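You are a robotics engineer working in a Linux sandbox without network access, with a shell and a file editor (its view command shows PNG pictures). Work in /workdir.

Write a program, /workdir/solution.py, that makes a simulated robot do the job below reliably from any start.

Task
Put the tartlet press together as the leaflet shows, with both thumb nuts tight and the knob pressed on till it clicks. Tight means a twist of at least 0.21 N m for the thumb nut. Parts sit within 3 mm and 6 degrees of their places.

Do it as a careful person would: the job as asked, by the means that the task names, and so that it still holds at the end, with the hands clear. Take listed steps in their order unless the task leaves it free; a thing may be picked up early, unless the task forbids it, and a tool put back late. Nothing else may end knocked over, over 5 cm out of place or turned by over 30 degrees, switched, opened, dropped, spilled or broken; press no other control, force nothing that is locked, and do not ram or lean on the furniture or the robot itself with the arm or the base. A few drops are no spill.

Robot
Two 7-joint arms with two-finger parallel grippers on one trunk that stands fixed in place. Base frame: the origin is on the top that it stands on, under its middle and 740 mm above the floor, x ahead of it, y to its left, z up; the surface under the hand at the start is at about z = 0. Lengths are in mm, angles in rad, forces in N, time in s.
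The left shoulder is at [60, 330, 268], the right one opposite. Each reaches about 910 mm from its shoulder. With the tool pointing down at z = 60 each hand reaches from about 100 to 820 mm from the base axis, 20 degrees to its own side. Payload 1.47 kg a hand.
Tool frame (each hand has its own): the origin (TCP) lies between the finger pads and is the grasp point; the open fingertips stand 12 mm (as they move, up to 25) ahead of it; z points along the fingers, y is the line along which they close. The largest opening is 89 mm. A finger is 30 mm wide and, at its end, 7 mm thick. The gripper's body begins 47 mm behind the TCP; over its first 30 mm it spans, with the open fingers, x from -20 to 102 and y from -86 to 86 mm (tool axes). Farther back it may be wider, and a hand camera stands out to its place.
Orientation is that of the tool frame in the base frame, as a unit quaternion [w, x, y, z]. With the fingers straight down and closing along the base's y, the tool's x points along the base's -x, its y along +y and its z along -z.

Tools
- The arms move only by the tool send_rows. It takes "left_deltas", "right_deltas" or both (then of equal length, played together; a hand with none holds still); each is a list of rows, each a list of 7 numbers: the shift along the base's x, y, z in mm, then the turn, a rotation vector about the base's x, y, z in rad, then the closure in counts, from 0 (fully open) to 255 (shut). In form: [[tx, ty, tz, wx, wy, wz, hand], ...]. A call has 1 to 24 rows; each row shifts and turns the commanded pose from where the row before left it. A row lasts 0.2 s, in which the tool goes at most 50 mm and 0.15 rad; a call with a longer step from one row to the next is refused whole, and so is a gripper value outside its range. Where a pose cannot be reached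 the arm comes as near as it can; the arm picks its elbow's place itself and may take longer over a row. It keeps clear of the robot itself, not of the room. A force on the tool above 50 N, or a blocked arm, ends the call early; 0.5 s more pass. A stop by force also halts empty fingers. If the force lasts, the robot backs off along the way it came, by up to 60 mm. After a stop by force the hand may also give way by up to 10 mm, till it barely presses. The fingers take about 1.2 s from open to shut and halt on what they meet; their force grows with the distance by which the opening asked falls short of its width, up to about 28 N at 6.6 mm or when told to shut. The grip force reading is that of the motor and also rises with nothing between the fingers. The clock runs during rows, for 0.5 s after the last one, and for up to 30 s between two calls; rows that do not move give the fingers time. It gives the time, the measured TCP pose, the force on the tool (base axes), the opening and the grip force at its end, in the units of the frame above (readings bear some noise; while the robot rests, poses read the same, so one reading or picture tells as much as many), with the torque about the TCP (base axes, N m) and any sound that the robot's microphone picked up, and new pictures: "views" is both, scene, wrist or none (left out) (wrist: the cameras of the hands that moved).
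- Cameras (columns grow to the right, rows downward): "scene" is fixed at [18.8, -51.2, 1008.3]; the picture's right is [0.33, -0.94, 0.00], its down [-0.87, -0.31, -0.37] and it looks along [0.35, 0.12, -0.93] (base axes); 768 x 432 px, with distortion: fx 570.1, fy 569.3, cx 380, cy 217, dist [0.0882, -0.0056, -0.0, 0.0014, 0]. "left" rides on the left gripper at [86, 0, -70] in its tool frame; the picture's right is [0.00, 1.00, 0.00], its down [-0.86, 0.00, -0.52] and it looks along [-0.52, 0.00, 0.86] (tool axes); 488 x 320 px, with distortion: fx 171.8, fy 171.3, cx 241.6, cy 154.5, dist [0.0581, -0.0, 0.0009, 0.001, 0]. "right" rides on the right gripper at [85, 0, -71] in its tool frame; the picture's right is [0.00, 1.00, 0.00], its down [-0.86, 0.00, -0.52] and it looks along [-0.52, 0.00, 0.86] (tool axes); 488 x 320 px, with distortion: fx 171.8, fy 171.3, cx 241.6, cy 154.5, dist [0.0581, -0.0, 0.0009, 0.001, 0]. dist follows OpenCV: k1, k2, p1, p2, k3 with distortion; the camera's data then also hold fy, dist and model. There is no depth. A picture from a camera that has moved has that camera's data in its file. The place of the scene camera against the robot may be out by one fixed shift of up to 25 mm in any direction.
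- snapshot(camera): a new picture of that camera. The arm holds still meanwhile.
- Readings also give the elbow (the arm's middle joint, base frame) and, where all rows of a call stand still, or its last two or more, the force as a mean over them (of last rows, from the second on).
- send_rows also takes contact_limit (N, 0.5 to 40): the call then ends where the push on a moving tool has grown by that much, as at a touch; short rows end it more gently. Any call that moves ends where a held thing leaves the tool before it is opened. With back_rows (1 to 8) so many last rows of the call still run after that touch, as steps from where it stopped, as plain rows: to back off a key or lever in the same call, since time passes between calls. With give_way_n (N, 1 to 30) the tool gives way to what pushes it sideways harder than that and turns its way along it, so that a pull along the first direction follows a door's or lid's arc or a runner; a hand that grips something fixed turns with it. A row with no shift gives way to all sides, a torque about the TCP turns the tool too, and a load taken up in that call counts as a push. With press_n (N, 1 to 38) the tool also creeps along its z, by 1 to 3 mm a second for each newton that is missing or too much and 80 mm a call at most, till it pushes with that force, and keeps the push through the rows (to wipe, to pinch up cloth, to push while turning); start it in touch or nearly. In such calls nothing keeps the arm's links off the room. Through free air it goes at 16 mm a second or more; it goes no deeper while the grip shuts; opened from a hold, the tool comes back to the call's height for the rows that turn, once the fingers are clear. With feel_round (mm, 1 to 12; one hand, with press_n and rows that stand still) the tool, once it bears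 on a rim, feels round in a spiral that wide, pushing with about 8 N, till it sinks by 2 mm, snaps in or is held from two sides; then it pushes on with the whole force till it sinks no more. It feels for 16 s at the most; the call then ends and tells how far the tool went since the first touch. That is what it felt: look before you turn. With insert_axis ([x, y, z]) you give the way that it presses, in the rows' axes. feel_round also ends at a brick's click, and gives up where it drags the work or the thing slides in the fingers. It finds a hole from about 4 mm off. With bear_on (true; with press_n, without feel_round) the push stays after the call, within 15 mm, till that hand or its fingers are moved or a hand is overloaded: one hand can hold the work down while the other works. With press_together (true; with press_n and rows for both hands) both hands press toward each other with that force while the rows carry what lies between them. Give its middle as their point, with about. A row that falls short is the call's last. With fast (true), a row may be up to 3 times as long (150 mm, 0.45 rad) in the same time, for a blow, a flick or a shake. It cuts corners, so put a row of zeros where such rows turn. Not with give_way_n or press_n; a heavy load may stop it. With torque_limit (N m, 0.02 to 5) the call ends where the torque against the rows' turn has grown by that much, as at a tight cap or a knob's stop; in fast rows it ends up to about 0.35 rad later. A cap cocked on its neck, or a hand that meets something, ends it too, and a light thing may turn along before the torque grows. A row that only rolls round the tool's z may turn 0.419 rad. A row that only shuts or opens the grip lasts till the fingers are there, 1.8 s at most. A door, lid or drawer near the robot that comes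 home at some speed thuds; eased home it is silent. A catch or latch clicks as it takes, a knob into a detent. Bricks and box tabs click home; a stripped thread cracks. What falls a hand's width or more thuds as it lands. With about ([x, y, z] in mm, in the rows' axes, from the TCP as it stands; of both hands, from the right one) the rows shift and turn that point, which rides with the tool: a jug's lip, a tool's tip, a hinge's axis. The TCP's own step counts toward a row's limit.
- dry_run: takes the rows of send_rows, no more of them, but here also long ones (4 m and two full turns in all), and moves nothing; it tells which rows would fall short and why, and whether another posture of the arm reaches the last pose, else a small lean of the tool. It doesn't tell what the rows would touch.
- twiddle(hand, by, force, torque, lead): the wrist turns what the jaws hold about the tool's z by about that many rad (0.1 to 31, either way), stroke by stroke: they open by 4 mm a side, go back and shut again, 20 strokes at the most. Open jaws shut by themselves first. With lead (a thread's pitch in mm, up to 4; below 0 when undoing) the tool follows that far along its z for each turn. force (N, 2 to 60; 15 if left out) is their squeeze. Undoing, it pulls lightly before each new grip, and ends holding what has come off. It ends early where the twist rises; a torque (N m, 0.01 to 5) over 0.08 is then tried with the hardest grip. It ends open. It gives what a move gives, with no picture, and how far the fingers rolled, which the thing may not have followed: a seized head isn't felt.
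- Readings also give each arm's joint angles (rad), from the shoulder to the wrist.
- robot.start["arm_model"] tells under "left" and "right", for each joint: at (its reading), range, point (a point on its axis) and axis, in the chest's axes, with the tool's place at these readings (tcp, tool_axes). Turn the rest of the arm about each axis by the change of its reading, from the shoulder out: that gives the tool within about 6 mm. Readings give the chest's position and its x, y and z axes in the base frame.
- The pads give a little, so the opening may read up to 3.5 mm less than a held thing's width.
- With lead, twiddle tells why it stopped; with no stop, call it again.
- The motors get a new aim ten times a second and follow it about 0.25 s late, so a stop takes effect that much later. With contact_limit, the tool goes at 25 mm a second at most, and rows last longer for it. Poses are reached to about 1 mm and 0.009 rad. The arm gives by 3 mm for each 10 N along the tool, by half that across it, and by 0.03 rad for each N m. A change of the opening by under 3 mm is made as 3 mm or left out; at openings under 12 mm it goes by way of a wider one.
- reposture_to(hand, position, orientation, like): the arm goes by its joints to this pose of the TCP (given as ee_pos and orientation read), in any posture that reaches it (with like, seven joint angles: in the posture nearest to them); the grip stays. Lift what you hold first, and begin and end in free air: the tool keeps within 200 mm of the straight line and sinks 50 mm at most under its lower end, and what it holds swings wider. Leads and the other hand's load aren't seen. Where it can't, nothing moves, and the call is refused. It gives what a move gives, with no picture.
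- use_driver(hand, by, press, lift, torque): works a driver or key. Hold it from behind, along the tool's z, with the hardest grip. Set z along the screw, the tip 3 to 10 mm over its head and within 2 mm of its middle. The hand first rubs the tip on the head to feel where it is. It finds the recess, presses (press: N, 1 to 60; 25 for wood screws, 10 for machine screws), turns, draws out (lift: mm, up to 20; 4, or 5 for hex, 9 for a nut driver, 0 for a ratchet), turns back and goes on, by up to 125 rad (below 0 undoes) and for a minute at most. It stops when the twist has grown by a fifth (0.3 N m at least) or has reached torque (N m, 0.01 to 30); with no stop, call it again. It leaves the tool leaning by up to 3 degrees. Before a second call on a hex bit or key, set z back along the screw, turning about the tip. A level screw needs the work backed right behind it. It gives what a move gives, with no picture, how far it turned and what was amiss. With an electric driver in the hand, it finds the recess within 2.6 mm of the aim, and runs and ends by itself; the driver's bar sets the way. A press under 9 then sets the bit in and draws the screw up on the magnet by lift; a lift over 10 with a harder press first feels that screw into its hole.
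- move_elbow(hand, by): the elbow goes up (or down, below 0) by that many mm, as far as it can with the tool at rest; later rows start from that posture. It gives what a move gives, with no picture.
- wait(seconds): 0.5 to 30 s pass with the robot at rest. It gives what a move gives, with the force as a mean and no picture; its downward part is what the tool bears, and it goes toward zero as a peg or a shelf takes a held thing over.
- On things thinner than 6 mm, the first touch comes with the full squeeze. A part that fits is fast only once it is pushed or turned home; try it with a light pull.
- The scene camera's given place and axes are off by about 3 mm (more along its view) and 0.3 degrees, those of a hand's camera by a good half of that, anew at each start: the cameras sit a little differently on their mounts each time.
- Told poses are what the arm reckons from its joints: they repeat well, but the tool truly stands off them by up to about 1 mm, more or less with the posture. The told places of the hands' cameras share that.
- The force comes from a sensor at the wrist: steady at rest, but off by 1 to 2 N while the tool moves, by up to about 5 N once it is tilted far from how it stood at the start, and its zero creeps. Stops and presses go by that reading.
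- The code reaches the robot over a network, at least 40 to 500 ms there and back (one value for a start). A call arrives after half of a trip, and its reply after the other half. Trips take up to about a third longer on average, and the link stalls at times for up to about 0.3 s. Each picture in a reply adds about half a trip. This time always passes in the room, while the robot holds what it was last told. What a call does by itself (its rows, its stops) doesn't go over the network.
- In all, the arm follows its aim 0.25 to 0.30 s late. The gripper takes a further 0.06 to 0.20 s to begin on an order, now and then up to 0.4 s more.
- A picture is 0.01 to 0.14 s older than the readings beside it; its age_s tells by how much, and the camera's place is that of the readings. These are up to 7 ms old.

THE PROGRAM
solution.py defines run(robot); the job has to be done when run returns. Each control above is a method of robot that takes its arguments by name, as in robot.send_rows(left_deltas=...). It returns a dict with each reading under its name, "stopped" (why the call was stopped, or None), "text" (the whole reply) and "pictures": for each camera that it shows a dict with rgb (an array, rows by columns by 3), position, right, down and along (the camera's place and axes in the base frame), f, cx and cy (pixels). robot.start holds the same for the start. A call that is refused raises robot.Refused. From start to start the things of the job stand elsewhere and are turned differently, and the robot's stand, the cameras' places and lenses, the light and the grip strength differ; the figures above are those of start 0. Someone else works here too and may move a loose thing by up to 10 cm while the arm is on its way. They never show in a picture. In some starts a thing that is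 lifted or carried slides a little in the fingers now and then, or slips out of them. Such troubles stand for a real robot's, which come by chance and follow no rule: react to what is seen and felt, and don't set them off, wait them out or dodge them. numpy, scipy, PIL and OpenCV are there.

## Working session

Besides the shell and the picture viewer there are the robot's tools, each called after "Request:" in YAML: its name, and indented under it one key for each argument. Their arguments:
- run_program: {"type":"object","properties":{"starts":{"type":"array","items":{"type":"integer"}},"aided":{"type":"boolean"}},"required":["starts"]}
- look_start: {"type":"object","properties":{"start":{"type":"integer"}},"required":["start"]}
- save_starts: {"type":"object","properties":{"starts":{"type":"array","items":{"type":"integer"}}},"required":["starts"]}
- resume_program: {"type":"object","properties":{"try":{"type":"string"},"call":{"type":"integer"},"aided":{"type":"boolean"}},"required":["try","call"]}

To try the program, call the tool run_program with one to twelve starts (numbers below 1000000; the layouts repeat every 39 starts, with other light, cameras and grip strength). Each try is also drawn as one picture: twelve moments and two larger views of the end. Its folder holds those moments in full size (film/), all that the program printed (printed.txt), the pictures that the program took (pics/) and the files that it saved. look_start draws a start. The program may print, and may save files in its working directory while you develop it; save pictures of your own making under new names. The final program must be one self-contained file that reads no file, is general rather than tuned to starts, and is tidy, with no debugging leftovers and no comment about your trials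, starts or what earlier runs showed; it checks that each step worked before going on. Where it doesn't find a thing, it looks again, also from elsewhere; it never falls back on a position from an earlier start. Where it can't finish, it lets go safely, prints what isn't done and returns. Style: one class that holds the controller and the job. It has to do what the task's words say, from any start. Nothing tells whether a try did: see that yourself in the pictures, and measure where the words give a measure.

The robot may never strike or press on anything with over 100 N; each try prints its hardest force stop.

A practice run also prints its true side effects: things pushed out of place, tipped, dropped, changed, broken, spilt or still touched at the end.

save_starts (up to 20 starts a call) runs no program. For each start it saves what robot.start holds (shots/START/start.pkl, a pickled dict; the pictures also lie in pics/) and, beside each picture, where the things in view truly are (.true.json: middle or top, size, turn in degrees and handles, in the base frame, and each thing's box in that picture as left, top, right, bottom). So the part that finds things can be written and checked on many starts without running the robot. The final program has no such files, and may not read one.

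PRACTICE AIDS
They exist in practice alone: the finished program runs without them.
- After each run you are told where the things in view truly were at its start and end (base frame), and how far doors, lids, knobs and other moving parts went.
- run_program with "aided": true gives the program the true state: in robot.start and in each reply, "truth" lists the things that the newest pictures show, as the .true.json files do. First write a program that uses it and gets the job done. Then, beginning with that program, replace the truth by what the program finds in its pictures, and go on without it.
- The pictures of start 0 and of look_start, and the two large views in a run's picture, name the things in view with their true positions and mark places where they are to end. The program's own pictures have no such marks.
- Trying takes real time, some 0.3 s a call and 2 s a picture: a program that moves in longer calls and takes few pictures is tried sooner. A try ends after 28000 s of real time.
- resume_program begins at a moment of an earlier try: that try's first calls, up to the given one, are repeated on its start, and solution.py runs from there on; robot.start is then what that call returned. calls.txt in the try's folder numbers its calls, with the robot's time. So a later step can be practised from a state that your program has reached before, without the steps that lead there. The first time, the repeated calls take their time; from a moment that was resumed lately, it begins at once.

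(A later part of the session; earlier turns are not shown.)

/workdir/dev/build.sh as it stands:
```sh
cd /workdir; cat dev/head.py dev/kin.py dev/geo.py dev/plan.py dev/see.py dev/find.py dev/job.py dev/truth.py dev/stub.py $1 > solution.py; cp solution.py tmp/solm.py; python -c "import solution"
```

```bash
cd /workdir && cat dev/head.py dev/kin.py dev/geo.py dev/plan.py
```

```text
"""Puts the tartlet press together, with the hand cameras for eyes and the wrist force for touch."""
from itertools import chain
from types import SimpleNamespace

import cv2
import numpy as np
from numpy.linalg import norm
from scipy import ndimage
from scipy.optimize import least_squares
from scipy.spatial.distance import cdist
from scipy.spatial.transform import Rotation

SIDE = {'left': -1.0, 'right': 1.0}
SHOULDER = {'left': np.array([60.0, 330.0, 268.0]), 'right': np.array([60.0, -330.0, 268.0])}
LINK_STEP = np.array([(0, 0, 0), (0, 0, 0), (0, 0, 0), (52.5, 0, 293), (-77.5, 0, 342.5), (0, 0, 0), (-76, 0, 97)])
TOOL_LENGTH = 149.8
JOINT_LOW = np.array([-3.054, -2.024, -3.054, 0.4, -3.054, -1.658, -3.054])  # the elbow is straight at 0.4
JOINT_HIGH = np.array([3.054, 2.059, 3.054, 3.159, 3.054, 3.106, 3.054])
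TAME_LOW = np.array([-2.9, -1.0, -2.9, 0.55, -2.9, -1.45, -2.9])  # detours keep the elbow high and the wrist unfolded
TAME_HIGH = np.array([2.9, 1.0, 2.9, 2.9, 2.9, 2.2, 2.9])
JOINT_SWEEP = np.array([600, 600, 400, 450, 250, 300, 100])  # about how many mm a radian of each joint moves the hand
HALF_TURN = np.diag([-1.0, -1.0, 1.0])


def rot_z(a):
    c, s, o = np.cos(a), np.sin(a), np.zeros_like(a, float)
    return np.stack([c, -s, o, s, c, o, o, o, o + 1], -1).reshape(np.shape(a) + (3, 3))


def rot_y(a):
    c, s, o = np.cos(a), np.sin(a), np.zeros_like(a, float)
    return np.stack([c, o, s, o, o + 1, o, -s, o, c], -1).reshape(np.shape(a) + (3, 3))


def rot_x(a):
    return Rotation.from_rotvec((a, 0, 0)).as_matrix()


def transposed(R):
    return np.swapaxes(R, -1, -2)


def apply(R, v):
    return (R @ np.asarray(v, float)[..., None])[..., 0]


def heading(v):
    return np.arctan2(v[1], v[0])


def wrap(a, period=2 * np.pi):
    return (a + period / 2) % period - period / 2


def pointing_down(yaw, lean=0.0):
    """Tool axes with the fingers down and the camera on the side `yaw`; `lean` tips the fingers toward it."""
    return rot_z(yaw) @ np.diag([1.0, -1.0, -1.0]) @ rot_y(lean)


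def link_frames(hand, q):
    """Origins and axes of the seven links and of the tool, for joint angles of shape (..., 7)."""
    q = np.asarray(q, float)
    origin = np.broadcast_to(SHOULDER[hand], q.shape[:-1] + (3,))
    axes, frames = np.eye(3), []
    for i in range(7):
        origin = origin + apply(axes, LINK_STEP[i])
        axes = axes @ (rot_y(q[..., i]) if i % 2 else rot_z(SIDE[hand] * q[..., i]))
        frames.append((origin, axes))
    return frames + [(origin + TOOL_LENGTH * axes[..., 2], axes @ HALF_TURN)]


def postures(hand, p, R, last):
    """All joint angles that put the tool at (p, R) with the last joint at `last`, and the index of their pose."""
    side = SIDE[hand]
    R6 = R @ HALF_TURN @ rot_z(-side * last)
    d = p - apply(R6, LINK_STEP[6] + [0, 0, TOOL_LENGTH]) - SHOULDER[hand]
    upper, fore = LINK_STEP[3], LINK_STEP[4]
    with np.errstate(invalid='ignore'):
        bend = np.arccos(((d * d).sum(-1) - upper @ upper - fore @ fore) / (2 * norm(upper) * norm(fore)))
        q4 = bend + np.arctan2(upper[0], upper[2]) - np.arctan2(fore[0], fore[2])
        d4, d6 = apply(rot_y(-q4), upper) + fore, apply(transposed(R6), d)
        spread = np.arccos(d4[:, 2] / np.hypot(d6[:, 0], d6[:, 2]))
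    found = []
    for sign in (1, -1):
        q6 = wrap(sign * spread - np.arctan2(d6[:, 0], d6[:, 2]))
        d5 = apply(rot_y(q6), d6)
        q5 = np.arctan2(d4[:, 1], d4[:, 0]) - np.arctan2(d5[:, 1], d5[:, 0])
        R3 = R6 @ rot_y(-q6) @ rot_z(-q5) @ rot_y(-q4)
        q1, q3 = np.arctan2(R3[:, 1, 2], R3[:, 0, 2]), np.arctan2(R3[:, 2, 1], -R3[:, 2, 0])
        q2 = np.arccos(np.clip(R3[:, 2, 2], -1, 1))
        for flip in (0, 1):
            found.append(np.stack([wrap(side * q1 + flip * np.pi), q2 * (1 - 2 * flip), wrap(side * q3 + flip * np.pi),
                                   q4, wrap(side * q5), q6, last], -1))
    q, index = np.concatenate(found), np.tile(np.arange(len(last)), 4)
    inside = joint_room(q) > 0
    return q[inside], index[inside]


def joint_room(q):
    return np.minimum(q - JOINT_LOW, JOINT_HIGH - q).min(-1)


def follow(hand, q, p, R, steps=6):
    """The joint angles on a straight tool path to (p, R), moved as little as can be, as the arm does it."""
    p0, R0 = link_frames(hand, q)[7]
    turn = Rotation.from_matrix(R @ transposed(R0)).as_rotvec()
    path = []
    for k in np.linspace(0, 1, steps + 1)[1:]:
        aim_p, aim_R = p0 + k * (p - p0), Rotation.from_rotvec(k * turn).as_matrix() @ R0
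        for _ in range(2):
            frames = link_frames(hand, q)
            tool_p, tool_R = frames[7]
            axis = np.stack([f[1][..., 1] if i % 2 else SIDE[hand] * f[1][..., 2] for i, f in enumerate(frames[:7])], -2)
            arm = tool_p[..., None, :] - np.stack([f[0] for f in frames[:7]], -2)
            J = np.concatenate([np.cross(axis, arm) / 300, axis], -1)
            miss = np.concatenate([(aim_p - tool_p) / 300, Rotation.from_matrix(aim_R @ transposed(tool_R)).as_rotvec()], -1)
            q = q + apply(J, np.linalg.solve(transposed(J) @ J + 1e-4 * np.eye(6), miss[..., None])[..., 0])
        path.append(q)
    return np.stack(path, -2)


# Shapes of the robot and of the things (mm)

UP = np.array([0.0, 0.0, 1.0])
OTHER = {'left': 'right', 'right': 'left'}
ARM_BALLS = np.array([  # link, x, y, z, radius, for the right arm
    (0, 0, 0, 0, 50), (0, 0, 45, 0, 50), (1, 0, 85, 0, 50), (1, 0, 85, 55, 48), (1, 0, 60, 105, 48), (1, 0, 0, 120, 48),
    (1, 0, 0, 175, 48), (2, 0, 0, 230, 48), (2, 20, 0, 275, 48), (2, 52, -10, 293, 46), (3, 0, -55, 0, 46),
    (3, 0, -92, 0, 42), (3, -38, -92, 35, 42), (3, -70, -85, 70, 42), (3, -77, -40, 75, 44), (3, -77, 0, 85, 44),
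    (3, -77, 0, 135, 44), (4, 0, 0, -155, 44), (4, 0, -30, -115, 36), (4, 0, -60, -85, 28), (4, 0, -65, -45, 28),
    (4, 0, -50, 0, 38), (5, 0, 0, 0, 40), (5, -40, 0, 0, 44), (5, -76, 0, -10, 40), (5, -76, 0, 35, 39),
    (5, -76, 0, 75, 39)])
PALM_BALLS = np.array([  # x, y, z, radius in the tool frame
    (0, 0, -67, 25), (0, 30, -67, 25), (0, -30, -67, 25), (0, 14, -100, 39), (0, -14, -100, 39), (0, 0, -135, 42),
    (-38, 0, -98, 27), (93, 0, -80, 25), (72, 0, -98, 15), (52, 0, -110, 15)])
FINGER_BALLS = np.array([  # the same from the inner edge of a fingertip
    (-10, 4, -5, 5.5), (0, 4, -5, 5.5), (10, 4, -5, 5.5), (-9, 6, -17, 7), (9, 6, -17, 7), (-8, 6, -30, 8),
    (8, 6, -30, 8), (0, 10, -46, 17), (0, 26, -58, 13), (0, 35, -72, 14)])
POST_X, POST_TOP, PLATE_TOP = 62.0, 133.0, 21.0
SHEET_WIDTH, SHEET_LENGTH, SHEET_LEAN = 420.0, 306.0, np.radians(30)
YAWS = np.arange(24) * np.pi / 12
CORNERS = np.indices((2, 2, 2)).reshape(3, -1).T * 2 - 1
CIRCLE = np.c_[np.cos(np.arange(32) * np.pi / 16), np.sin(np.arange(32) * np.pi / 16)]


def turned(*outline, x=0.0):
    """A round piece; its outline, in (radius, z) pairs, runs up the outside and down the inside."""
    return SimpleNamespace(at=np.array([x, 0.0]), plan=CIRCLE, outline=np.array(outline, float))


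def tube(inner, outer, height):
    return turned((inner, 0), (outer, 0), (outer, height), (inner, height), (inner, 0))


def block(a, b, low, high, at=(0, 0)):
    """A square piece with the half length a and the half width b."""
    return SimpleNamespace(at=np.array(at, float), plan=np.array([(a, b), (-a, b), (-a, -b), (a, -b)]),
                           outline=np.array([(0, low), (1, low), (1, high), (0, high)], float))


SHAPES = dict(
    base=[block(89.5, 57.3, 0, 18), turned((31, PLATE_TOP), (31, 27), (30, 27), (30, PLATE_TOP)),
          *(turned((5, PLATE_TOP), (5, 114), (4, 115), (4, 131), (3, POST_TOP), (0, POST_TOP), x=x) for x in (-POST_X, POST_X))],
    rack=[block(75, 30, 0, 12)],
    die=[turned((0, 0), (29, 0), (29, 24), (24, 24), (17, 12), (0, 12))],
    tin=[turned((0, 0), (17.5, 0), (26.6, 22), (16.5, 1), (0, 1))],
    punch=[turned((0, 0), (15.3, 0), (24.3, 19), (24.3, 28), (0, 28)), turned((5, 28), (5, 104), (4, 105), (4, 115), (3, 116.5), (0, 116.5))],
    sleeve=[tube(6, 9.7, 80)],
    bridge=[block(79, 17, 0, 16), *(turned((r + 1, 16), (r, 16), (r, 0), (r + 1, 0), x=x)
                                    for x, r in ((-POST_X, 5.8), (0, 9.5), (POST_X, 5.8)))],
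    nut=[tube(5, 14.2, 14)],
    bush=[turned((5.8, 0), (9, 0), (9, 12), (15, 12), (15, 24), (5.8, 24), (5.8, 0))],
    ring=[tube(5.5, 12, 10.5)],
    knob=[turned((5, 0), (11, 0), (11, 9), (17, 13.5), (20.4, 18), (21.3, 22), (20.4, 26), (17, 30.3), (10.6, 34), (0, 35.5))],
    sheet=[block(SHEET_WIDTH / 2, 0.5, 0, SHEET_LENGTH)],
    fingers=[block(15, 3.5, -21, 10.4, (0.4, y)) for y in (-47.9, 47.9)])


def solid(centre, half, axes=np.eye(3), rounded=0, pad=0.0, below=False):
    """A box or, with two or three of its axes rounded, a cylinder or a ball.

    The arms keep `pad` away from it; one that lies `below` the shoulders counts only from the elbow on."""
    return SimpleNamespace(centre=np.asarray(centre, float), half=np.asarray(half, float), axes=axes, rounded=rounded,
                           pad=pad, below=below)


def pillar(x, y, radius, low, high, pad=0.0, below=False):
    return solid((x, y, (low + high) / 2), (radius, radius, (high - low) / 2), rounded=2, pad=pad, below=below)


BODY_MARGIN = 25.0  # the arms' controller keeps this far from the robot's own body
TRUNK = [pillar(0, 0, 50, 0, 45, 6), pillar(0, 0, 40, 45, 97), solid((0, 0, 106), (72, 27, 9)), pillar(-80, 0, 37, 95, 110),
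         pillar(-80, 0, 20, 110, 128), solid((-78, 0, 415), (20, 20, 310), rot_y(-0.254), 2, 10), pillar(-135, 0, 100, 690, 910, BODY_MARGIN)]
TRUNK += [pillar(x, y, 64, 0, 14, BODY_MARGIN) for x, y, _ in SHOULDER.values()]
TRUNK += [solid((x - 62, y, 40), (28, 35, 30), pad=BODY_MARGIN) for x, y, _ in SHOULDER.values()]
TRUNK += [pillar(x, y, 50, 0, z, BODY_MARGIN, below=True) for x, y, z in SHOULDER.values()]


def solids_of(thing, slim=False):
    """Boxes and cylinders that hold a thing or, if slim, lie just within it."""
    found = []
    for piece in thing.pieces:
        for a, b in zip(piece.outline, piece.outline[1:]):
            cuts = np.linspace(a, b, 2 + int(abs(b[0] - a[0]) / 3) * slim) if b[1] > a[1] else []
            for (r0, z0), (r1, z1) in zip(cuts, cuts[1:]):
                half = np.r_[(min if slim else max)(r0, r1) * piece.plan.max(0), (z1 - z0) / 2] - 0.4 * slim
                found.append(solid(thing.p + thing.R @ (*piece.at, (z0 + z1) / 2), half, thing.R, 2 * (piece.plan is CIRCLE)))
    return found


def balls_of(thing):
    """Balls that cover a thing."""
    balls = []
    for s in solids_of(thing):
        long = 2 if s.rounded else 0
        girth = s.half[0] if s.rounded else norm(s.half[1:])
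        count = int(np.ceil(s.half[long] / max(girth, 8) * 1.5))
        step = s.half[long] / count
        balls += [(*(s.centre + s.axes[:, long] * (2 * k + 1 - count) * step), np.hypot(girth, step)) for k in range(count)]
    return np.array(balls)


def fingertip(opening):
    """How far the fingertips stand ahead of the TCP."""
    return np.interp(opening, (0, 18.8, 32.8, 46.8, 60.8, 74.8, 88.8), (24.4, 25.1, 24.7, 23.3, 20.7, 17.0, 12.1))


def hand_balls(opening):
    finger = FINGER_BALLS + (0, opening / 2, fingertip(opening), 0)
    return np.vstack([PALM_BALLS, finger, finger * (1, -1, 1, 1)])


def arm_balls(hand, q, tool_balls):
    """Centres (..., n, 3), radii and link numbers of the balls of an arm and of those that ride on its tool."""
    frames = link_frames(hand, q)
    links = np.r_[ARM_BALLS[:, 0], np.full(len(tool_balls), 7)]
    balls = np.vstack([ARM_BALLS[:, 1:] * (1, SIDE[hand], 1, 1), tool_balls])
    centres = [frames[k][0][..., None, :] + balls[links == k, :3] @ transposed(frames[k][1]) for k in np.unique(links)]
    return np.concatenate(centres, -2), balls[:, 3], links


def gaps(solids, centres, radii, far=80.0):
    """The gap between each ball and the solid nearest to it, up to `far`."""
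    points, radii = centres.reshape(-1, 3), np.broadcast_to(radii, centres.shape[:-1]).ravel()
    gap, lengths = np.full(len(points), far), (points * points).sum(-1)
    for s in solids:
        near = np.flatnonzero(lengths - 2 * points @ s.centre + s.centre @ s.centre < (norm(s.half) + s.pad + far + 50) ** 2)
        q = np.abs((points[near] - s.centre) @ s.axes)
        q[:, :s.rounded] = norm(q[:, :s.rounded], axis=1, keepdims=True)
        q = (q - s.half)[:, max(s.rounded - 1, 0):]
        distance = norm(np.maximum(q, 0), axis=1) + np.minimum(q.max(1), 0)
        gap[near] = np.minimum(gap[near], distance - s.pad - radii[near])
    return gap.reshape(centres.shape[:-1])


def arm_clearance(hand, q, tool_balls, solids):
    """The least gap between an arm and the solids, the table or itself; links are given more room than the hand."""
    centres, radii, links = arm_balls(hand, q, tool_balls)
    gap, outer = gaps([s for s in solids if not s.below], centres, radii), links >= 3
    gap[..., outer] = np.minimum(gap[..., outer], gaps([s for s in solids if s.below], centres[..., outer, :], radii[outer]))
    gap = np.minimum(gap, np.where(radii > 20, centres[..., 2] - radii, np.inf)) - np.where(links < 7, 10, 0)
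    a, b = np.nonzero((links[:, None] + 3 <= links) & (radii > 12))
    own = norm(centres[..., a, :] - centres[..., b, :], axis=-1) - radii[a] - radii[b] - BODY_MARGIN * (links[a] == 0)
    return np.minimum(gap.min(-1), 2 * own.min(-1))


def leaflet_behind(sheet):
    """The leaflet as a slab behind its sheet."""
    half = np.array([SHEET_WIDTH / 2, 80, SHEET_LENGTH / 2])
    return solid(sheet.p + sheet.R @ (half * (0, 1, 1)), half, sheet.R, pad=8)


def slab_beyond(distance, axes, height, below=False):
    """A solid that begins at a distance from the robot, along the first of the axes."""
    return solid(axes[:, 0] * (distance + 300), (300, 2000, height), axes, below=below)


def thing_at(kind, p, R=np.eye(3), pieces=None):
    return SimpleNamespace(kind=kind, p=np.array(p, float), R=np.array(R, float), pieces=pieces or SHAPES.get(kind), seen_from=np.inf)


def joined(base, parts):
    """A base and the parts that stand upright on it, as one thing."""
    places = [(part, base.R.T @ (part.p - base.p)) for part in parts]
    return thing_at(base.kind, base.p, base.R, base.pieces + [
        SimpleNamespace(at=piece.at + p[:2], plan=piece.plan, outline=piece.outline + (0, p[2])) for part, p in places for piece in part.pieces])


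def middle_of(thing):
    """The middle of a thing's first piece."""
    return thing.p + thing.R[:, 2] * thing.pieces[0].outline[:, 1].max() / 2


def is_upright(thing):
    return thing.R[2, 2] > 0.97


def is_spun(thing):
    """Whether a thing looks the same however it is turned about the vertical."""
    return thing.pieces[0].plan is CIRCLE and abs(thing.R[2, 2]) > 0.97


def floor_of(thing):
    """The height of the lowest point of a round or level thing."""
    return thing.p[2] + min((piece.outline @ (-norm(thing.R[2, :2]), thing.R[2, 2])).min() for piece in thing.pieces)


def resting(thing, floor):
    return thing_at(thing.kind, thing.p + UP * (floor - floor_of(thing)), thing.R)


# Planning

def clearances(p, R, opening, solids, shift):
    """The least gap between the solids and a hand that goes by its shift from each of the poses (p, R)."""
    balls, line = hand_balls(opening), np.linspace(p, p + shift, 12, axis=1)
    return gaps(solids, line[:, :, None] + (balls[:, :3] @ transposed(R))[:, None], balls[:, 3]).min((1, 2))


def approaches(hand, p, R, opening, solids, least, most, slant=0):
    """Postures from which the hand can go straight down to one of the poses (p, R), over `least` to `most` mm.

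    With a slant, a hand that leans also comes forward as it goes down."""
    balls, ways = hand_balls(opening), UP - R[:, :, 2] * (slant, slant, 0)
    rises = np.r_[np.linspace(0, least, int(least // 45) + 2), np.arange(least + 40, most + 20, 40)]
    needed = int(least // 45) + 2
    room = clearances(p, R, opening, solids, least * ways)
    pose = np.repeat(np.flatnonzero(room > 0.5), 24)
    q, index = postures(hand, p[pose], R[pose], np.resize(np.linspace(-2.76, 2.76, 24), len(pose)))
    pose = pose[index]
    gap = arm_clearance(hand, q, PALM_BALLS, solids)
    keep = (gap > 0) & (joint_room(q) > 0.12)
    q, pose, gap = q[keep], pose[keep], gap[keep]
    top, rise, slack, going = q.copy(), np.zeros(len(q)), joint_room(q), np.arange(len(q))
    for k, height in enumerate(rises[1:], 1):
        if not len(going):
            break
        aim = (p + height * ways)[pose[going]]
        step = follow(hand, top[going], aim, R[pose[going]], 1)[:, 0]
        free = arm_clearance(hand, step, PALM_BALLS if k < needed else balls, solids)
        good = ((free > (0 if k < needed else np.minimum(gap[going], 15))) & (joint_room(step) > 0.12)
                & (np.abs(step - top[going]).max(-1) < 0.45) & (norm(link_frames(hand, step)[7][0] - aim, axis=-1) < 1.5))
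        going = going[good]
        top[going], rise[going] = step[good], height
        gap[going], slack[going] = np.minimum(gap[going], free[good]), np.minimum(slack[going], joint_room(step[good]))
    elbow = link_frames(hand, q)[3][0][:, 2]
    cost = 8 / (room[pose] + 2) + 25 / (gap + 6) + 0.25 / slack + (most - rise) / 150 - elbow / 250 + 0.3 / q[:, 3]
    cost += 0.1 * np.abs(q[:, [2, 4]]).sum(1) + (q[:, 5] < 0.2)
    return [SimpleNamespace(hand=hand, p=p[pose[i]], R=R[pose[i]], way=ways[pose[i]], q=q[i], top=top[i], rise=rise[i], cost=cost[i])
            for i in np.flatnonzero(rise >= least)]


def free_turn(hand, q, pivot, opening, solids, way):
    """How far each posture can swing its hand about an upright axis through `pivot`; `way` is -1 for clockwise."""
    q, angle, going = q.copy(), np.zeros(len(q)), np.arange(len(q))
    (p, R), balls = link_frames(hand, q)[7], hand_balls(opening) - (0, 0, 4, 0)
    for turn in np.arange(0.2, 5.7, 0.2):
        if len(going):
            swing = rot_z(way * turn)
            q[going] = follow(hand, q[going], pivot + (p[going] - pivot) @ swing.T, swing @ R[going], 1)[:, 0]
            going = going[(arm_clearance(hand, q[going], balls, solids) > 3) & (joint_room(q[going]) > 0.25)]
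            angle[going] = turn
    return angle


def route(hand, start, goal, balls, solids, random, tries=700, headroom=np.inf):
    """Postures that lead from start to goal by straight joint moves, or None. Grows a tree from each end.

    The tool keeps off the table, and goes no more than `headroom` above the higher end."""
    ends = np.array([start, goal])
    allowed = np.minimum(arm_clearance(hand, ends, balls, solids), 20) - 2
    heights = link_frames(hand, ends)[7][0][:, 2]
    low, high = min(heights.min() - 25, 160), heights.max() + headroom

    def advance(a, b):
        """The farthest posture on the way from a to b that can be got to, and whether it is b."""
        q = np.linspace(a, b, int(norm((b - a) * JOINT_SWEEP) / 16) + 3)[1:]
        need = np.minimum((allowed + 25 * norm(q[:, None] - ends, axis=-1)).min(-1), 20)
        height = link_frames(hand, q)[7][0][:, 2]
        blocked = np.flatnonzero((arm_clearance(hand, q, balls, solids) < need) | (height < low) | (height > high))
        return (b, True) if not len(blocked) else (q[blocked[0] - 3] if blocked[0] > 2 else None, False)

    def grow(tree, aim):
        path = min(tree, key=lambda path: norm((path[-1] - aim) * JOINT_SWEEP))
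        q, there = advance(path[-1], aim)
        if q is None:
            return None, False
        tree.append(path + [q])
        return tree[-1], there

    if advance(start, goal)[1]:
        return [goal]
    trees, tame = ([[start]], [[goal]]), (np.minimum(ends.min(0), TAME_LOW), np.maximum(ends.max(0), TAME_HIGH))
    for k in range(tries):
        aim = start + random.uniform() * (goal - start) + random.normal(0, min(0.25 + k / 100, 1.3), 7)
        first = grow(trees[k % 2], np.clip(aim, *tame))[0]
        second, met = grow(trees[1 - k % 2], first[-1]) if first else (None, False)
        if met:
            path = (first + second[-2::-1])[::1 - 2 * (k % 2)]
            break
    else:
        return None
    for _ in range(4):
        dense, path = [path[0]] + [q for a, b in zip(path, path[1:]) for q in np.linspace(a, b, 5)[1:]], [path[-1]]
        while len(dense) > 1:
            keep = next((i for i, q in enumerate(dense[:-2]) if advance(path[-1], q)[1]), len(dense) - 2)
            path.append(dense[keep])
            dense = dense[:keep + 1]
    return path[1:]
```

```bash
cd /workdir && cat dev/see.py dev/find.py; cat dev/stub.py dev/truth.py; cat tmp/sm.py
```

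```text
# Pictures

HUES = dict(  # logarithms of red over green and of blue over green, less those of the table
    wood=(0, 0), grey=(-0.165, 0.27), red=(0.6, 0.23), pink=(0.27, 0.48), yellow=(0.07, -0.55), blue=(-0.48, 0.68), green=(-0.62, -0.07))
PAINTS = dict(base='red', die='blue', ring='pink', nut='yellow', bush='green')  # all else is grey
LIGHTNESS = dict(knob=(-9, -0.68), tin=(-0.85, -0.18), punch=(-0.15, 9))  # of their darker parts, in the same way
WOOD = np.array([0.19, -0.32, -0.43])  # the table against the hand's white shell
SHELL_ROW = 276  # from here down a hand's camera shows that shell


def view_of(picture, eye, woods):
    """A hand camera's picture made ready for use; `woods` are the hues that the table had in its earlier ones.

    The view's edges are the products of its gradients, at twice its size."""
    rgb = picture['rgb'].astype(np.float32)
    soft = cv2.GaussianBlur(rgb, (0, 0), 0.7)
    colour = np.log(soft + 6) @ np.float32([(1, 0, 0), (-1, -1, 1), (0, 1, 0)])
    wood = np.median(colour[-20:, 200:290], (0, 1)) + WOOD
    wood[:2] = np.median(woods or [wood[:2]], 0)
    rgb, soft, colour = rgb[:SHELL_ROW], soft[:SHELL_ROW], colour[:SHELL_ROW]
    for _ in range(2):
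        wood = np.median(np.vstack([colour[norm(colour[..., :2] - wood[:2], axis=-1) < 0.14], np.tile(wood, (1500, 1))]), 0)
    colour -= wood
    nearest = norm(colour[..., None, :2] - np.float32(list(HUES.values())), axis=-1).argmin(-1)
    opposed = cv2.resize(soft, None, fx=2, fy=2, interpolation=cv2.INTER_CUBIC) @ np.float32([(0.3, 1.5, 0), (0.4, -1.5, -1.5), (0.3, 0, 1.5)])
    light = cv2.resize(cv2.GaussianBlur(rgb.max(-1), (0, 0), 8) + 30, None, fx=2, fy=2)[..., None]
    across, down = (cv2.Sobel(opposed, -1, *order, scale=0.25) / light for order in ((1, 0), (0, 1)))
    matrix = np.array([(picture['f'], 0, picture['cx']), (0, picture['fy'], picture['cy']), (0, 0, 1)])
    axes, dist = np.array([picture['right'], picture['down'], picture['along']], float), np.array(picture['dist'], float)
    pixels = np.float32(np.indices(nearest.shape)[::-1]).reshape(2, -1).T
    rays = np.c_[cv2.undistortPoints(pixels[:, None], matrix, dist)[:, 0], np.ones(len(pixels))] @ axes
    return SimpleNamespace(eye=eye, axes=axes, matrix=matrix, dist=dist, rays=np.float32(rays / norm(rays, axis=1)[:, None]).reshape(rgb.shape),
                           hues={name: nearest == k for k, name in enumerate(HUES)}, light=colour[..., 2], glare=soft[..., 1] > 235, wood=wood[:2], blockers=[],
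                           edges=np.stack([(a * b).sum(-1) for a, b in ((across, across), (across, down), (down, down))], -1))


def project(view, points):
    """Pixels of points; those behind the camera come out far off the picture."""
    x, y, z = np.moveaxis((points - view.eye) @ view.axes.T, -1, 0)
    z = np.maximum(z, 0.2 * np.hypot(x, y) + 1e-6)
    x, y, (k1, k2, p1, p2, _) = x / z, y / z, view.dist
    r = x * x + y * y
    grown = 1 + r * k1 + np.minimum(r, 4) ** 2 * k2
    bent = np.stack([x * grown + 2 * p1 * x * y + p2 * (r + 2 * x * x), y * grown + 2 * p2 * x * y + p1 * (r + 2 * y * y)], -1)
    return bent * np.diag(view.matrix)[:2] + view.matrix[:2, 2]


def sample(image, pixels):
    """The image at pixels of shape (rows, columns, 2); zero off its edge."""
    return cv2.remap(image, np.float32(pixels), None, cv2.INTER_LINEAR)


def hidden(solids, eye, points):
    """Whether one of the solids lies between the eye and each point."""
    lines, blocked = points.reshape(-1, 3) - eye, np.zeros(points.shape[:-1], bool)
    lengths = (lines * lines).sum(1)
    for s in solids:
        middle, k = s.centre - eye, s.rounded
        along = np.maximum(lines @ middle, 0)
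        near = np.flatnonzero(middle @ middle - along * along / lengths < s.half @ s.half)
        start, way = -middle @ s.axes, lines[near] @ s.axes + 1e-9
        mid, reach = -start / way, s.half / np.abs(way)
        if k:
            square = (way[:, :k] ** 2).sum(1, keepdims=True)
            mid[:, :k] = -(way[:, :k] @ start[:k])[:, None] / square
            reach[:, :k] = np.sqrt(np.maximum(mid[:, :1] ** 2 - (start[:k] @ start[:k] - s.half[0] ** 2) / square, 0))
        blocked.flat[near] |= np.maximum((mid - reach).max(1), 0) < np.minimum((mid + reach).min(1), 1)
    return blocked


def edges_of(thing, eye, spacing):
    """Short stretches (n, 2, 3) of the creases and outlines of a thing that face the eye."""
    eye, stretches = (eye - thing.p) @ thing.R, []
    for piece in thing.pieces:
        radius, height = piece.outline.T[:, :, None, None]
        here = np.concatenate([radius * piece.plan + piece.at, height + 0 * piece.plan[:, :1]], -1)
        beside, slope = np.roll(here, -1, 1), np.diff(piece.outline, axis=0)
        normal = np.cross((beside - here)[:-1] + (beside - here)[1:], here[1:] - here[:-1])
        front = (normal * (eye - here[:-1])).sum(-1) > 0
        sharp = np.abs(wrap(np.diff(np.arctan2(slope[:, 1], slope[:, 0]))))[:, None] > 1
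        rim = (front[:-1] != front[1:]) | (front[1:] & sharp)
        side = (front != np.roll(front, 1, 1)) | (front & (slope[:, 1:] > 0) & (piece.plan is not CIRCLE))
        for a, b in (*zip(here[1:-1][rim], beside[1:-1][rim]), *zip(here[:-1][side], here[1:][side])):
            cuts = a + np.linspace(0, 1, int(norm(b - a) / spacing) + 2)[:, None] * (b - a)
            stretches.append(np.stack([cuts[:-1], cuts[1:]], 1))
    return thing.p + np.concatenate(stretches) @ thing.R.T


def edges_in(view, thing):
    """The edge points of a thing that show in a view, their normals and lengths there, and the share of them all that they are."""
    ends = edges_of(thing, view.eye, norm(thing.p - view.eye) / 50)
    ends = ends[~hidden(solids_of(thing, slim=True), view.eye, ends.mean(1))]
    points, pixels = ends.mean(1), project(view, ends)
    way = pixels[:, 1] - pixels[:, 0]
    length = norm(way, axis=1)
    shown = ((pixels > 2) & (pixels < np.array(view.light.shape[::-1]) - 3)).all((1, 2)) & (length > 1e-3)
    shown[shown] = ~hidden(view.blockers, view.eye, points[shown] + 0.004 * (view.eye - points[shown]))
    return points[shown], way[shown, ::-1] * (1, -1) / length[shown, None], length[shown], shown.mean()


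def displaced(thing, motion):
    return thing_at(thing.kind, thing.p + motion[:3], Rotation.from_rotvec(motion[3:]).as_matrix() @ thing.R, thing.pieces)


def align(views, thing, motions, stiffness=0.02):
    """Moves a thing till its edges lie on those of the views; gives it and how strong its edges are there (0 to 1).

    Each of the motions, a shift and a turn, is the most that it may be moved that way."""
    motions, spent, span = np.array(motions, float), 0, np.ones(len(motions))
    for _ in range(3):
        seen = [(view, *edges_in(view, thing)[:3]) for view in views]
        seen = [(view, project(view, points), points, normal, length) for view, points, normal, length in seen if len(points) > 5]
        if not seen:
            return thing, 0.0
        flows = [np.array([project(view, points + 0.05 * (m[:3] + np.cross(m[3:], points - thing.p))) - pixels for m in motions]) * 20
                 for view, pixels, points, _, _ in seen]
        counts = np.clip(np.max([norm(flow, axis=2).mean(1) for flow in flows], 0) * span, 4, (40, 22, 9, 4)[len(motions) - 1])
        trials = np.stack(np.meshgrid(*(np.linspace(-s, s, 2 * int(c) + 1) for s, c in zip(span, counts))), -1).reshape(-1, len(span))
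        score = 0
        for (view, pixels, _, normal, length), flow in zip(seen, flows):
            products = sample(view.edges, np.tensordot(np.float32(2 * trials), np.float32(flow), 1) + np.float32(2 * pixels + 0.5))
            weights = np.float32(np.c_[normal[:, 0] ** 2, 2 * normal.prod(1), normal[:, 1] ** 2])
            strength = np.sqrt(np.abs(np.einsum('knc,nc->kn', products, weights)))
            score = score + (strength / (strength + 0.06)) @ length
        score /= sum(length.sum() for *_, length in seen)
        best = np.argmax(score - stiffness * ((spent + trials) ** 2).sum(1))
        thing, spent, span = displaced(thing, trials[best] @ motions), spent + trials[best], 1.3 * span / counts
    return thing, score[best]


# Finding things

RESTS = dict(die=(0, 180, 90), tin=(0, 180), punch=(0, 92, 102), sleeve=(0, 90), nut=(0, 90), bush=(0, 180, 63, 90),
             ring=(0, 90), knob=(0, 180, 62), bridge=(0,), base=(0,))  # the tilts, in degrees, at which a thing can lie
CELL = 12.0
TABLE = np.stack(np.meshgrid(np.arange(-700, 1100, CELL), np.arange(-1100, 1100, CELL), 0.0, indexing='ij'), -1)[:, :, 0]


def paint_of(view, kind):
    """The pixels that have a kind's colour, in plain light, in a glare or in the shade."""
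    paint = view.hues[PAINTS.get(kind, 'grey')]
    return paint | {'base': view.hues['pink'], 'nut': view.glare, 'knob': view.light < -1.2}.get(kind, paint)


def covered(view, solids):
    """The pixels that show one of the solids, or nearly."""
    coarse = hidden(solids, view.eye, view.eye + 2000 * view.rays[::2, ::2])
    return ndimage.binary_dilation(coarse).repeat(2, 0).repeat(2, 1)


def silhouette(view, thing):
    """A box of the picture round a thing, and the pixels in it that show the thing and that show its paint."""
    solids = solids_of(thing, slim=True)
    pixels = project(view, np.concatenate([s.centre + (CORNERS * s.half) @ s.axes.T for s in solids]))[:, ::-1]
    low, high = np.clip([pixels.min(0) - 8, pixels.max(0) + 9], 0, view.light.shape).astype(int)
    box = np.s_[low[0]:high[0], low[1]:high[1]]
    points = view.eye + 2000 * view.rays[box]
    count = len(solids_of(thing_at(thing.kind, thing.p, thing.R, thing.pieces[:1]), slim=True))
    first, others = hidden(solids[:count], view.eye, points), hidden(solids[count:], view.eye, points)
    if thing.kind in ('sleeve', 'tin') and is_spun(thing):  # but for its top, standing steel mirrors the table
        outline = thing.pieces[0].outline
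        radius, height = max(outline, key=lambda point: (point[1] * np.sign(thing.R[2, 2]), point[0])) - (0.4, 0)
        return box, first, hidden([solid(thing.p + height * thing.R[:, 2], (radius, radius, 0.2), thing.R, 2)], view.eye, points)
    return box, first | others, first & ~others if is_upright(thing) else first | others


def likeness(view, thing):
    """The share of a thing that has its paint, the share round it that isn't wood, and how light its darker parts are."""
    box, whole, painted = silhouette(view, thing)
    rays, distance = view.rays[box], norm(middle_of(thing) - view.eye)
    painted[painted] = ~hidden(view.blockers, view.eye, view.eye + rays[painted] * (distance - 10))
    if painted.sum() < 6:
        return 0.0, 0.0, 0.0
    whole = ndimage.binary_dilation(whole, iterations=max(2, round(550 / distance)))
    rim = ndimage.binary_dilation(whole, iterations=3) & ~whole
    rim[rim] = ~hidden(view.blockers, view.eye, view.eye + rays[rim] * 2000)
    stray = (rim & ~view.hues['wood'][box]).sum() / (rim.sum() + 5)
    return paint_of(view, thing.kind)[box][painted].mean(), stray, np.percentile(view.light[box][painted], 25)


def placed(views, thing, reach):
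    """A thing shifted on its floor by up to `reach` to where the views show it, with notes on how well they do.

    Its match lies between 0 and 1. Its sureness is less where it doesn't stand out from the table, and its evidence
    grows with the length of the edges that it accounts for."""
    turn = UP * min(reach / 50, 0.25)
    motions = [(reach, 0, 0, 0, 0, 0), (0, reach, 0, 0, 0, 0), (*np.cross(turn, thing.p - middle_of(thing)), *turn)]
    thing, strength = align(views, thing, motions[:2] if is_spun(thing) else motions)
    (paint, stray, light), edges = np.mean([likeness(view, thing) for view in views], 0), [edges_in(view, thing) for view in views]
    length = sum(lengths.sum() for _, _, lengths, _ in edges)
    return SimpleNamespace(thing=thing, match=strength * paint, sureness=strength * (paint - stray), light=light,
                           shown=min(share for *_, share in edges), evidence=max(strength - 0.35, 0) * (paint - stray) * length ** 0.6)


def guesses(view, kind, rests, masked):
    """For each patch of a kind's paint, the poses at rest (floor, tilt) whose silhouettes are most like the patch."""
    paint = np.uint8(paint_of(view, kind) & ~masked)
    if kind == 'base':
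        paint = cv2.morphologyEx(paint & view.hues['red'], cv2.MORPH_CLOSE, np.ones((35, 35))) & ~masked
    _, patches, sizes, centres = cv2.connectedComponentsWithStats(paint, connectivity=4)
    for k in 1 + np.flatnonzero(sizes[1:, 4] >= 10):
        ray, area = view.rays[round(centres[k, 1]), round(centres[k, 0])], sizes[k, 4]
        if view.eye[2] > -800 * ray[2] or ray[2] > -0.35:
            continue
        for floor, tilt in rests:
            trials = []
            for yaw in YAWS if tilt else YAWS[:12]:
                thing = resting(thing_at(kind, (0, 0, 0), rot_z(yaw) @ rot_x(np.radians(tilt))), floor)
                centre = thing.p + 80 * UP if (kind, tilt) == ('sleeve', 0) else middle_of(thing)
                drop = centre[2] - view.eye[2]
                thing.p += view.eye + ray / ray[2] * drop - centre
                box, _, painted = silhouette(view, thing)
                painted &= ~masked[box]
                if painted.any() and 0.3 < area / painted.sum() < 2.8:
                    way = view.rays[box][painted].mean(0)
                    thing.p += (ray / ray[2] - way / way[2]) * drop
                    box, _, painted = silhouette(view, thing)
                    common = (patches[box][painted] == k).sum()
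                    trials.append((common / (area + (painted & ~masked[box]).sum() - common), thing))
                if is_spun(thing) or not trials:
                    break
            yield from (thing for share, thing in sorted(trials, key=lambda trial: -trial[0])[:4 if tilt else 1] if share > 0.35)


def ground_in(view, image, height=0.0):
    """An image of the view laid out over the table, at a height; zero where the view is too slant."""
    points = TABLE + height * UP
    steep = view.eye[2] - height > 0.33 * norm(points - view.eye, axis=-1)
    return sample(np.float32(image), project(view, points)) * steep


def wood_votes(view):
    """For each cell of the table: above zero if a view shows it bare, below if it shows something else there."""
    wood = ndimage.binary_opening(ground_in(view, view.hues['wood']) > 0.9, np.ones((4, 4)))
    return np.where(wood, 1, -0.8 * (ground_in(view, ~view.hues['wood'] & ~covered(view, view.robot)) > 0.9))


def shown_well(view, solids):
    """The cells of the table on which a view would show a small part whole and large enough."""
    free = ndimage.binary_erosion(~covered(view, solids), iterations=4)
    return (ground_in(view, free) > 0.9) & (norm(TABLE - view.eye, axis=-1) < 620)


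def find_sheet(views):
    """The leaflet's sheet, as printed paper that leans back from the wood in front of it; None if the views show none."""
    heights, evidence, counts = np.array([0, 15, 60, 110, 160]), 0, 0
    for view in views:
        ink = (view.hues['red'] | view.hues['pink']) & (cv2.blur(np.float32(view.hues['grey']), (25, 25)) > 0.4)
        paper = 0.25 + np.minimum(cv2.GaussianBlur(np.float32(ink), (0, 0), 14) * 25, 0.75)
        free = ~covered(view, view.robot)
        printed = np.where(cv2.medianBlur(np.uint8(view.hues['wood']), 9), -1, paper) * free
        evidence = evidence + np.array([ground_in(view, printed, z) for z in heights])
        counts = counts + np.array([ground_in(view, free, z) for z in heights])
        view.blockers = view.robot
    layers = np.pad(evidence / np.maximum(counts, 1), ((0, 0), (25, 25), (25, 25)))
    marks = [(0, x, -22, -1 / 25) for x in np.linspace(-195, 195, 9)]  # layer, place and weight
    for layer, y in enumerate(heights[1:] * np.tan(SHEET_LEAN), 1):
        marks += [(layer, x, y, 1 / 75) for x in np.linspace(-195, 195, 9)] + [(layer, x, y, -1 / 50) for x in (-228, 228)]
    marks, (rows, columns), best, sheet = np.array(marks), TABLE.shape[:2], 0.58, None
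    for yaw in np.arange(0, 2 * np.pi, 0.05):
        offsets = 25 + np.round(marks[:, 1:3] @ rot_z(yaw)[:2, :2].T / CELL).astype(int)
        score = sum(weight * layers[int(layer), i:i + rows, j:j + columns] for (layer, _, _, weight), (i, j) in zip(marks, offsets))
        if score.max() > best:
            best, sheet = score.max(), thing_at('sheet', TABLE.reshape(-1, 3)[score.argmax()], rot_z(yaw) @ rot_x(-SHEET_LEAN))
    if sheet:
        sheet, strength = align(views, sheet, [(25, 0, 0, 0, 0, 0), (0, 25, 0, 0, 0, 0), (0, 0, 0, 0, 0, 0.1)])
        if strength > 0.56:
            return sheet
    return None


import pickle,time
MODE=dict(survey=False)
class Aided(PressBuilder):
    def __init__(s,robot):
        super().__init__(robot);s.log=[];s.t0=time.time();s.c0=time.process_time();s.truth=[];s.stack=[]
    def say(s,*a): print(f"[{s.readings['clock']:.0f}|{time.process_time()-s.c0:.0f}]",*a,flush=True,file=open('notes.txt','a'))
    def command(s,control,**k):
        if time.time()-s.t0>3300: raise SystemError('too long')
        try: return super().command(control,**k)
        except s.robot.Refused as e: s.say('REFUSED',e,k.get('hand'),s.reading('joint angles',k.get('hand')).round(2).tolist(),np.round(k.get('like',0),2).tolist());raise
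        finally:
            r=s.readings;extra={a:b for a,b in r.items() if not(a.startswith(('left','right','chest')) or a in('truth','text','pictures','clock','stopped','arm_model','stops so far'))}
            opt={a:b for a,b in k.items() if a in('contact_limit','press_n','feel_round','torque_limit')}
            if (opt and 'torque_limit' not in opt) or extra or r['stopped']: s.say('   ',opt,s.reading('ee_pos'),'F',s.reading('contact_force'),'w',s.reading('gripper_width'),(r['stopped'] or '')[:110],extra or '')
    def reposture(s,hand,q):
        s.trace.append(link_frames(hand,np.linspace(s.reading('joint angles',hand),q,8))[7][0]);ok=super().reposture(hand,q);d=np.abs(s.reading('joint angles',hand)-q).max()
        if d>.15: s.say('posture off',hand,round(d,2),q.round(2),s.reading('joint angles',hand))
        return ok
    def go_to_start_of(s,plans):
        p=super().go_to_start_of(plans)
        if not p: s.say('NO WAY',len(plans));return p
        s.say('plan',p.hand,p.p.round(),'yaw',round(heading(p.R[:,0]),2),'lean',round(np.arcsin(p.R[2,0]),2),'rise',round(p.rise),'cost',round(p.cost,1));return p
    def travel(s,hand,goal):
        s.trace=[];ok=super().travel(hand,goal)
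        if s.held and hand==s.hand and s.trace:
            P=np.vstack(s.trace);d=cdist(P[:,:2],TABLE[s.bare][:,:2]).min(1).max()
            if P[:,2].max()>380 or d>70: s.say('CARRY top',P[:,2].max().round(),'off table',d.round(),'length',norm(np.diff(P,axis=0),axis=1).sum().round())
        return ok
    def look(s,hand=None,picture=None):
        hand=hand or s.hand;r=s.robot.start
        if picture is None: r=s.robot.snapshot(camera=hand);picture=r['pictures'][hand]
        s.truth=[t for t in map(true_thing,r.get('truth',[])) if t];cp=lambda t:t and thing_at(t.kind,t.p,t.R)
        e=dict(tag='/'.join(s.stack),cam=hand,pic=picture,truth=r.get('truth',[]),st={k:v for k,v in s.readings.items() if k not in('pictures','truth','text','arm_model')},held=cp(s.held),hand=s.hand,fitted=list(s.fitted),things={k:cp(v) for k,v in s.things.items()},sheet=cp(s.sheet),step=s.step)
        e['woods']=list(s.woods[hand]);s.log.append(e);before=s.held
        v=super().look(hand,picture);e['eye']=v.eye
        if s.held:
            t=s.near(s.in_hand());d=t and s.pose()[1].T@(s.mid(s.in_hand())-t.centre)
            if s.held is not before or t and norm(d)>2.5: s.say(f'HELD #{len(s.log)-1}',s.held.kind,'moved' if s.held is not before else 'kept',(s.held.p-before.p).round(1),'tilt',round(np.degrees(np.arccos(s.in_hand().R[2,2]))),'| err',t and d.round(1),'true tilt',t and t.tilt)
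        return v
    def mid(s,t): return t.p+t.R[:,2]*{'base':POST_TOP,'punch':116.5,'rack':12}.get(t.kind,t.pieces[0].outline[:,1].max())/2
    def near(s,t): return min([u for u in s.truth if u.kind==t.kind],key=lambda u:norm(u.centre-s.mid(t)),default=None)
    def err(s,t):
        u=s.near(t)
        if not u: return '?'
        d=(s.mid(t)-u.centre)[:2].round(1).tolist();tl=round(np.degrees(np.arccos(min(1,t.R[2,2]))))
        return f'{d}'+(f' yaw {np.degrees(wrap(heading(t.R[:,0])-heading(u.R[:,0]),np.pi)):.1f}' if t.kind in('base','bridge','rack') else '')+(f' tilt {tl}/{u.tilt}' if tl or u.tilt else '')
    def note(s,name,thing,view):
        old=s.things.get(name);super().note(name,thing,view);u=s.near(thing)
        if old and norm(old.p-thing.p)>9 or s.truth and (not u or norm((s.mid(thing)-u.centre)[:2])>8): s.say(f'NOTE #{len(s.log)-1}',name,old and old.p.round(),'->',thing.p.round(),'err',s.err(thing))
    def check(s,name,view,planned):
        super().check(name,view,planned)
        s.say(f'  check #{len(s.log)-1}',name,'z',round(s.pose()[0][2]),'err',s.err(s.things[name]),'' if s.things[name] is not planned else 'NOT UPDATED')
    def is_home(s,name,view):
        ok=super().is_home(name,view);f=placed([view],s.on_press(name),3)
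        s.say(f'HOME #{len(s.log)-1}',name,ok,round(f.sureness,2),'shown',round(f.shown,2),'true',(lambda u:u and (u.centre-s.mid(s.on_press(name))).round(1))(s.near(s.on_press(name))));return ok
    def survey(s):
        try: super().survey()
        finally:
            T=[t for e in s.log for t in map(true_thing,e['truth']) if t];s.truth=T
            lf=[t for t in T if t.kind=='leaflet']
            s.say('SURVEY views',len(s.log),'sheet',s.sheet and lf and ((s.sheet.p-lf[0].p).round()[:2],round(np.degrees(wrap(heading(s.sheet.R[:,0])-heading(lf[0].R[:,0]))))),'missing',[n for n in(*SOUGHT,'rack') if n not in s.things],
                  'errs',{n:(lambda u:u and round(norm((s.mid(t)-u.centre)[:2]),1))(s.near(t)) for n,t in s.things.items()})
        if MODE['survey']: raise SystemError('survey only')
    def save(s): pickle.dump(s.log,open('log.pkl','wb'))
def _wrap(n):
    f=getattr(Aided,n)
    def g(s,*a,**k):
        s.stack.append(n)
        if n!='survey': s.say('>>',n,*[x for x in a if isinstance(x,str)])
        try: return f(s,*a,**k)
        except RuntimeError as e:
            if len(s.stack)==1: s.say('TROUBLE',n,e)
            raise
        finally: s.stack.pop()
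    setattr(Aided,n,g)
for _n in('look_from_start','survey','search','take','fit','set_down','fasten_again','withdraw'): _wrap(_n)
def run(robot):
    b=Aided(robot)
    try: b.run()
    except SystemError as e: b.say('GAVE UP',e)
    except Exception:
        import traceback;b.say('CRASH',traceback.format_exc())
    finally: b.save();b.say('end',b.fitted)
NAMES={'tartlet press base':'base','press die':'die','fluted tartlet tin':'tin','press punch':'punch','spacer sleeve':'sleeve','press bridge':'bridge','guide bush':'bush','stop ring':'ring','thumb nut':'nut','palm knob':'knob','leaflet':'leaflet','peg rack':'rack'}
def true_thing(t):
    k=NAMES.get(t['name'])
    if k is None: return None
    R=rot_z(np.radians(t['yaw']));p=np.array([*t['centre'][:2],t['foot_top_z'][0]],float)
    if k=='leaflet': p=p-R[:,1]*96.5
    th=thing_at(k,p,R);th.tilt=t['tilt'];th.centre=np.array(t['centre']);return th
import sys,re,glob,collections,numpy as np
D=collections.defaultdict(list);H=collections.defaultdict(list)
for f in sorted(glob.glob(f'/workdir/runs/{sys.argv[1]}/notes.txt')):
    n=f.split('/')[-2];T=open(f).read().splitlines();last=None
    for a,b in zip(T,T[1:]+['']):
        m=re.search(r'check #(\d+) (\w+)( \d)? z (\d+) err \[(.*?), (.*?)\]',a)
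        if m: last=(m[2],np.hypot(float(m[5]),float(m[6])),n,m[1])
        if last and (re.search('>> fit',a) and last[0]!='base' or 'contact_limit' in a and last[0]=='base'): D[last[0]].append(last[1:]);last=None
        m=re.search(r'HOME #(\d+) (\w+)( \d)? (\w+) (\S+) shown (\S+) true (.*)',a)
        if m:
            tr=None if m[7]=='None' else np.abs(np.array(m[7].strip('[]').split(),float)).max()<4;H[m[2],tr].append(float(m[5]))
            if (m[4]=='True')!=bool(tr): print(n,a)
        if 'SURVEY' in a: print(n,re.sub(r'np.float64|array','',a).split('errs')[0],'max err',max([float(x) for x in re.findall(r'float64\((.*?)\)',a.split('errs')[1])]+[0]),'None' in a.split('errs')[1])
        if 'CRASH' in a or 'GAVE' in a: print(n,a)
for k,v in D.items(): a=np.array([x[0] for x in v]);print(k,len(a),'median',np.median(a).round(1),'worst',[(round(float(x[0]),1),x[1][4:],x[2]) for x in sorted(v)[::-1][:3]])
print({k:(min(v) if k[1] else max(v)) for k,v in sorted(H.items(),key=str)})
```

```bash
cd /workdir && sh dev/build.sh && wc -l solution.py
```

```text
1575 solution.py
```

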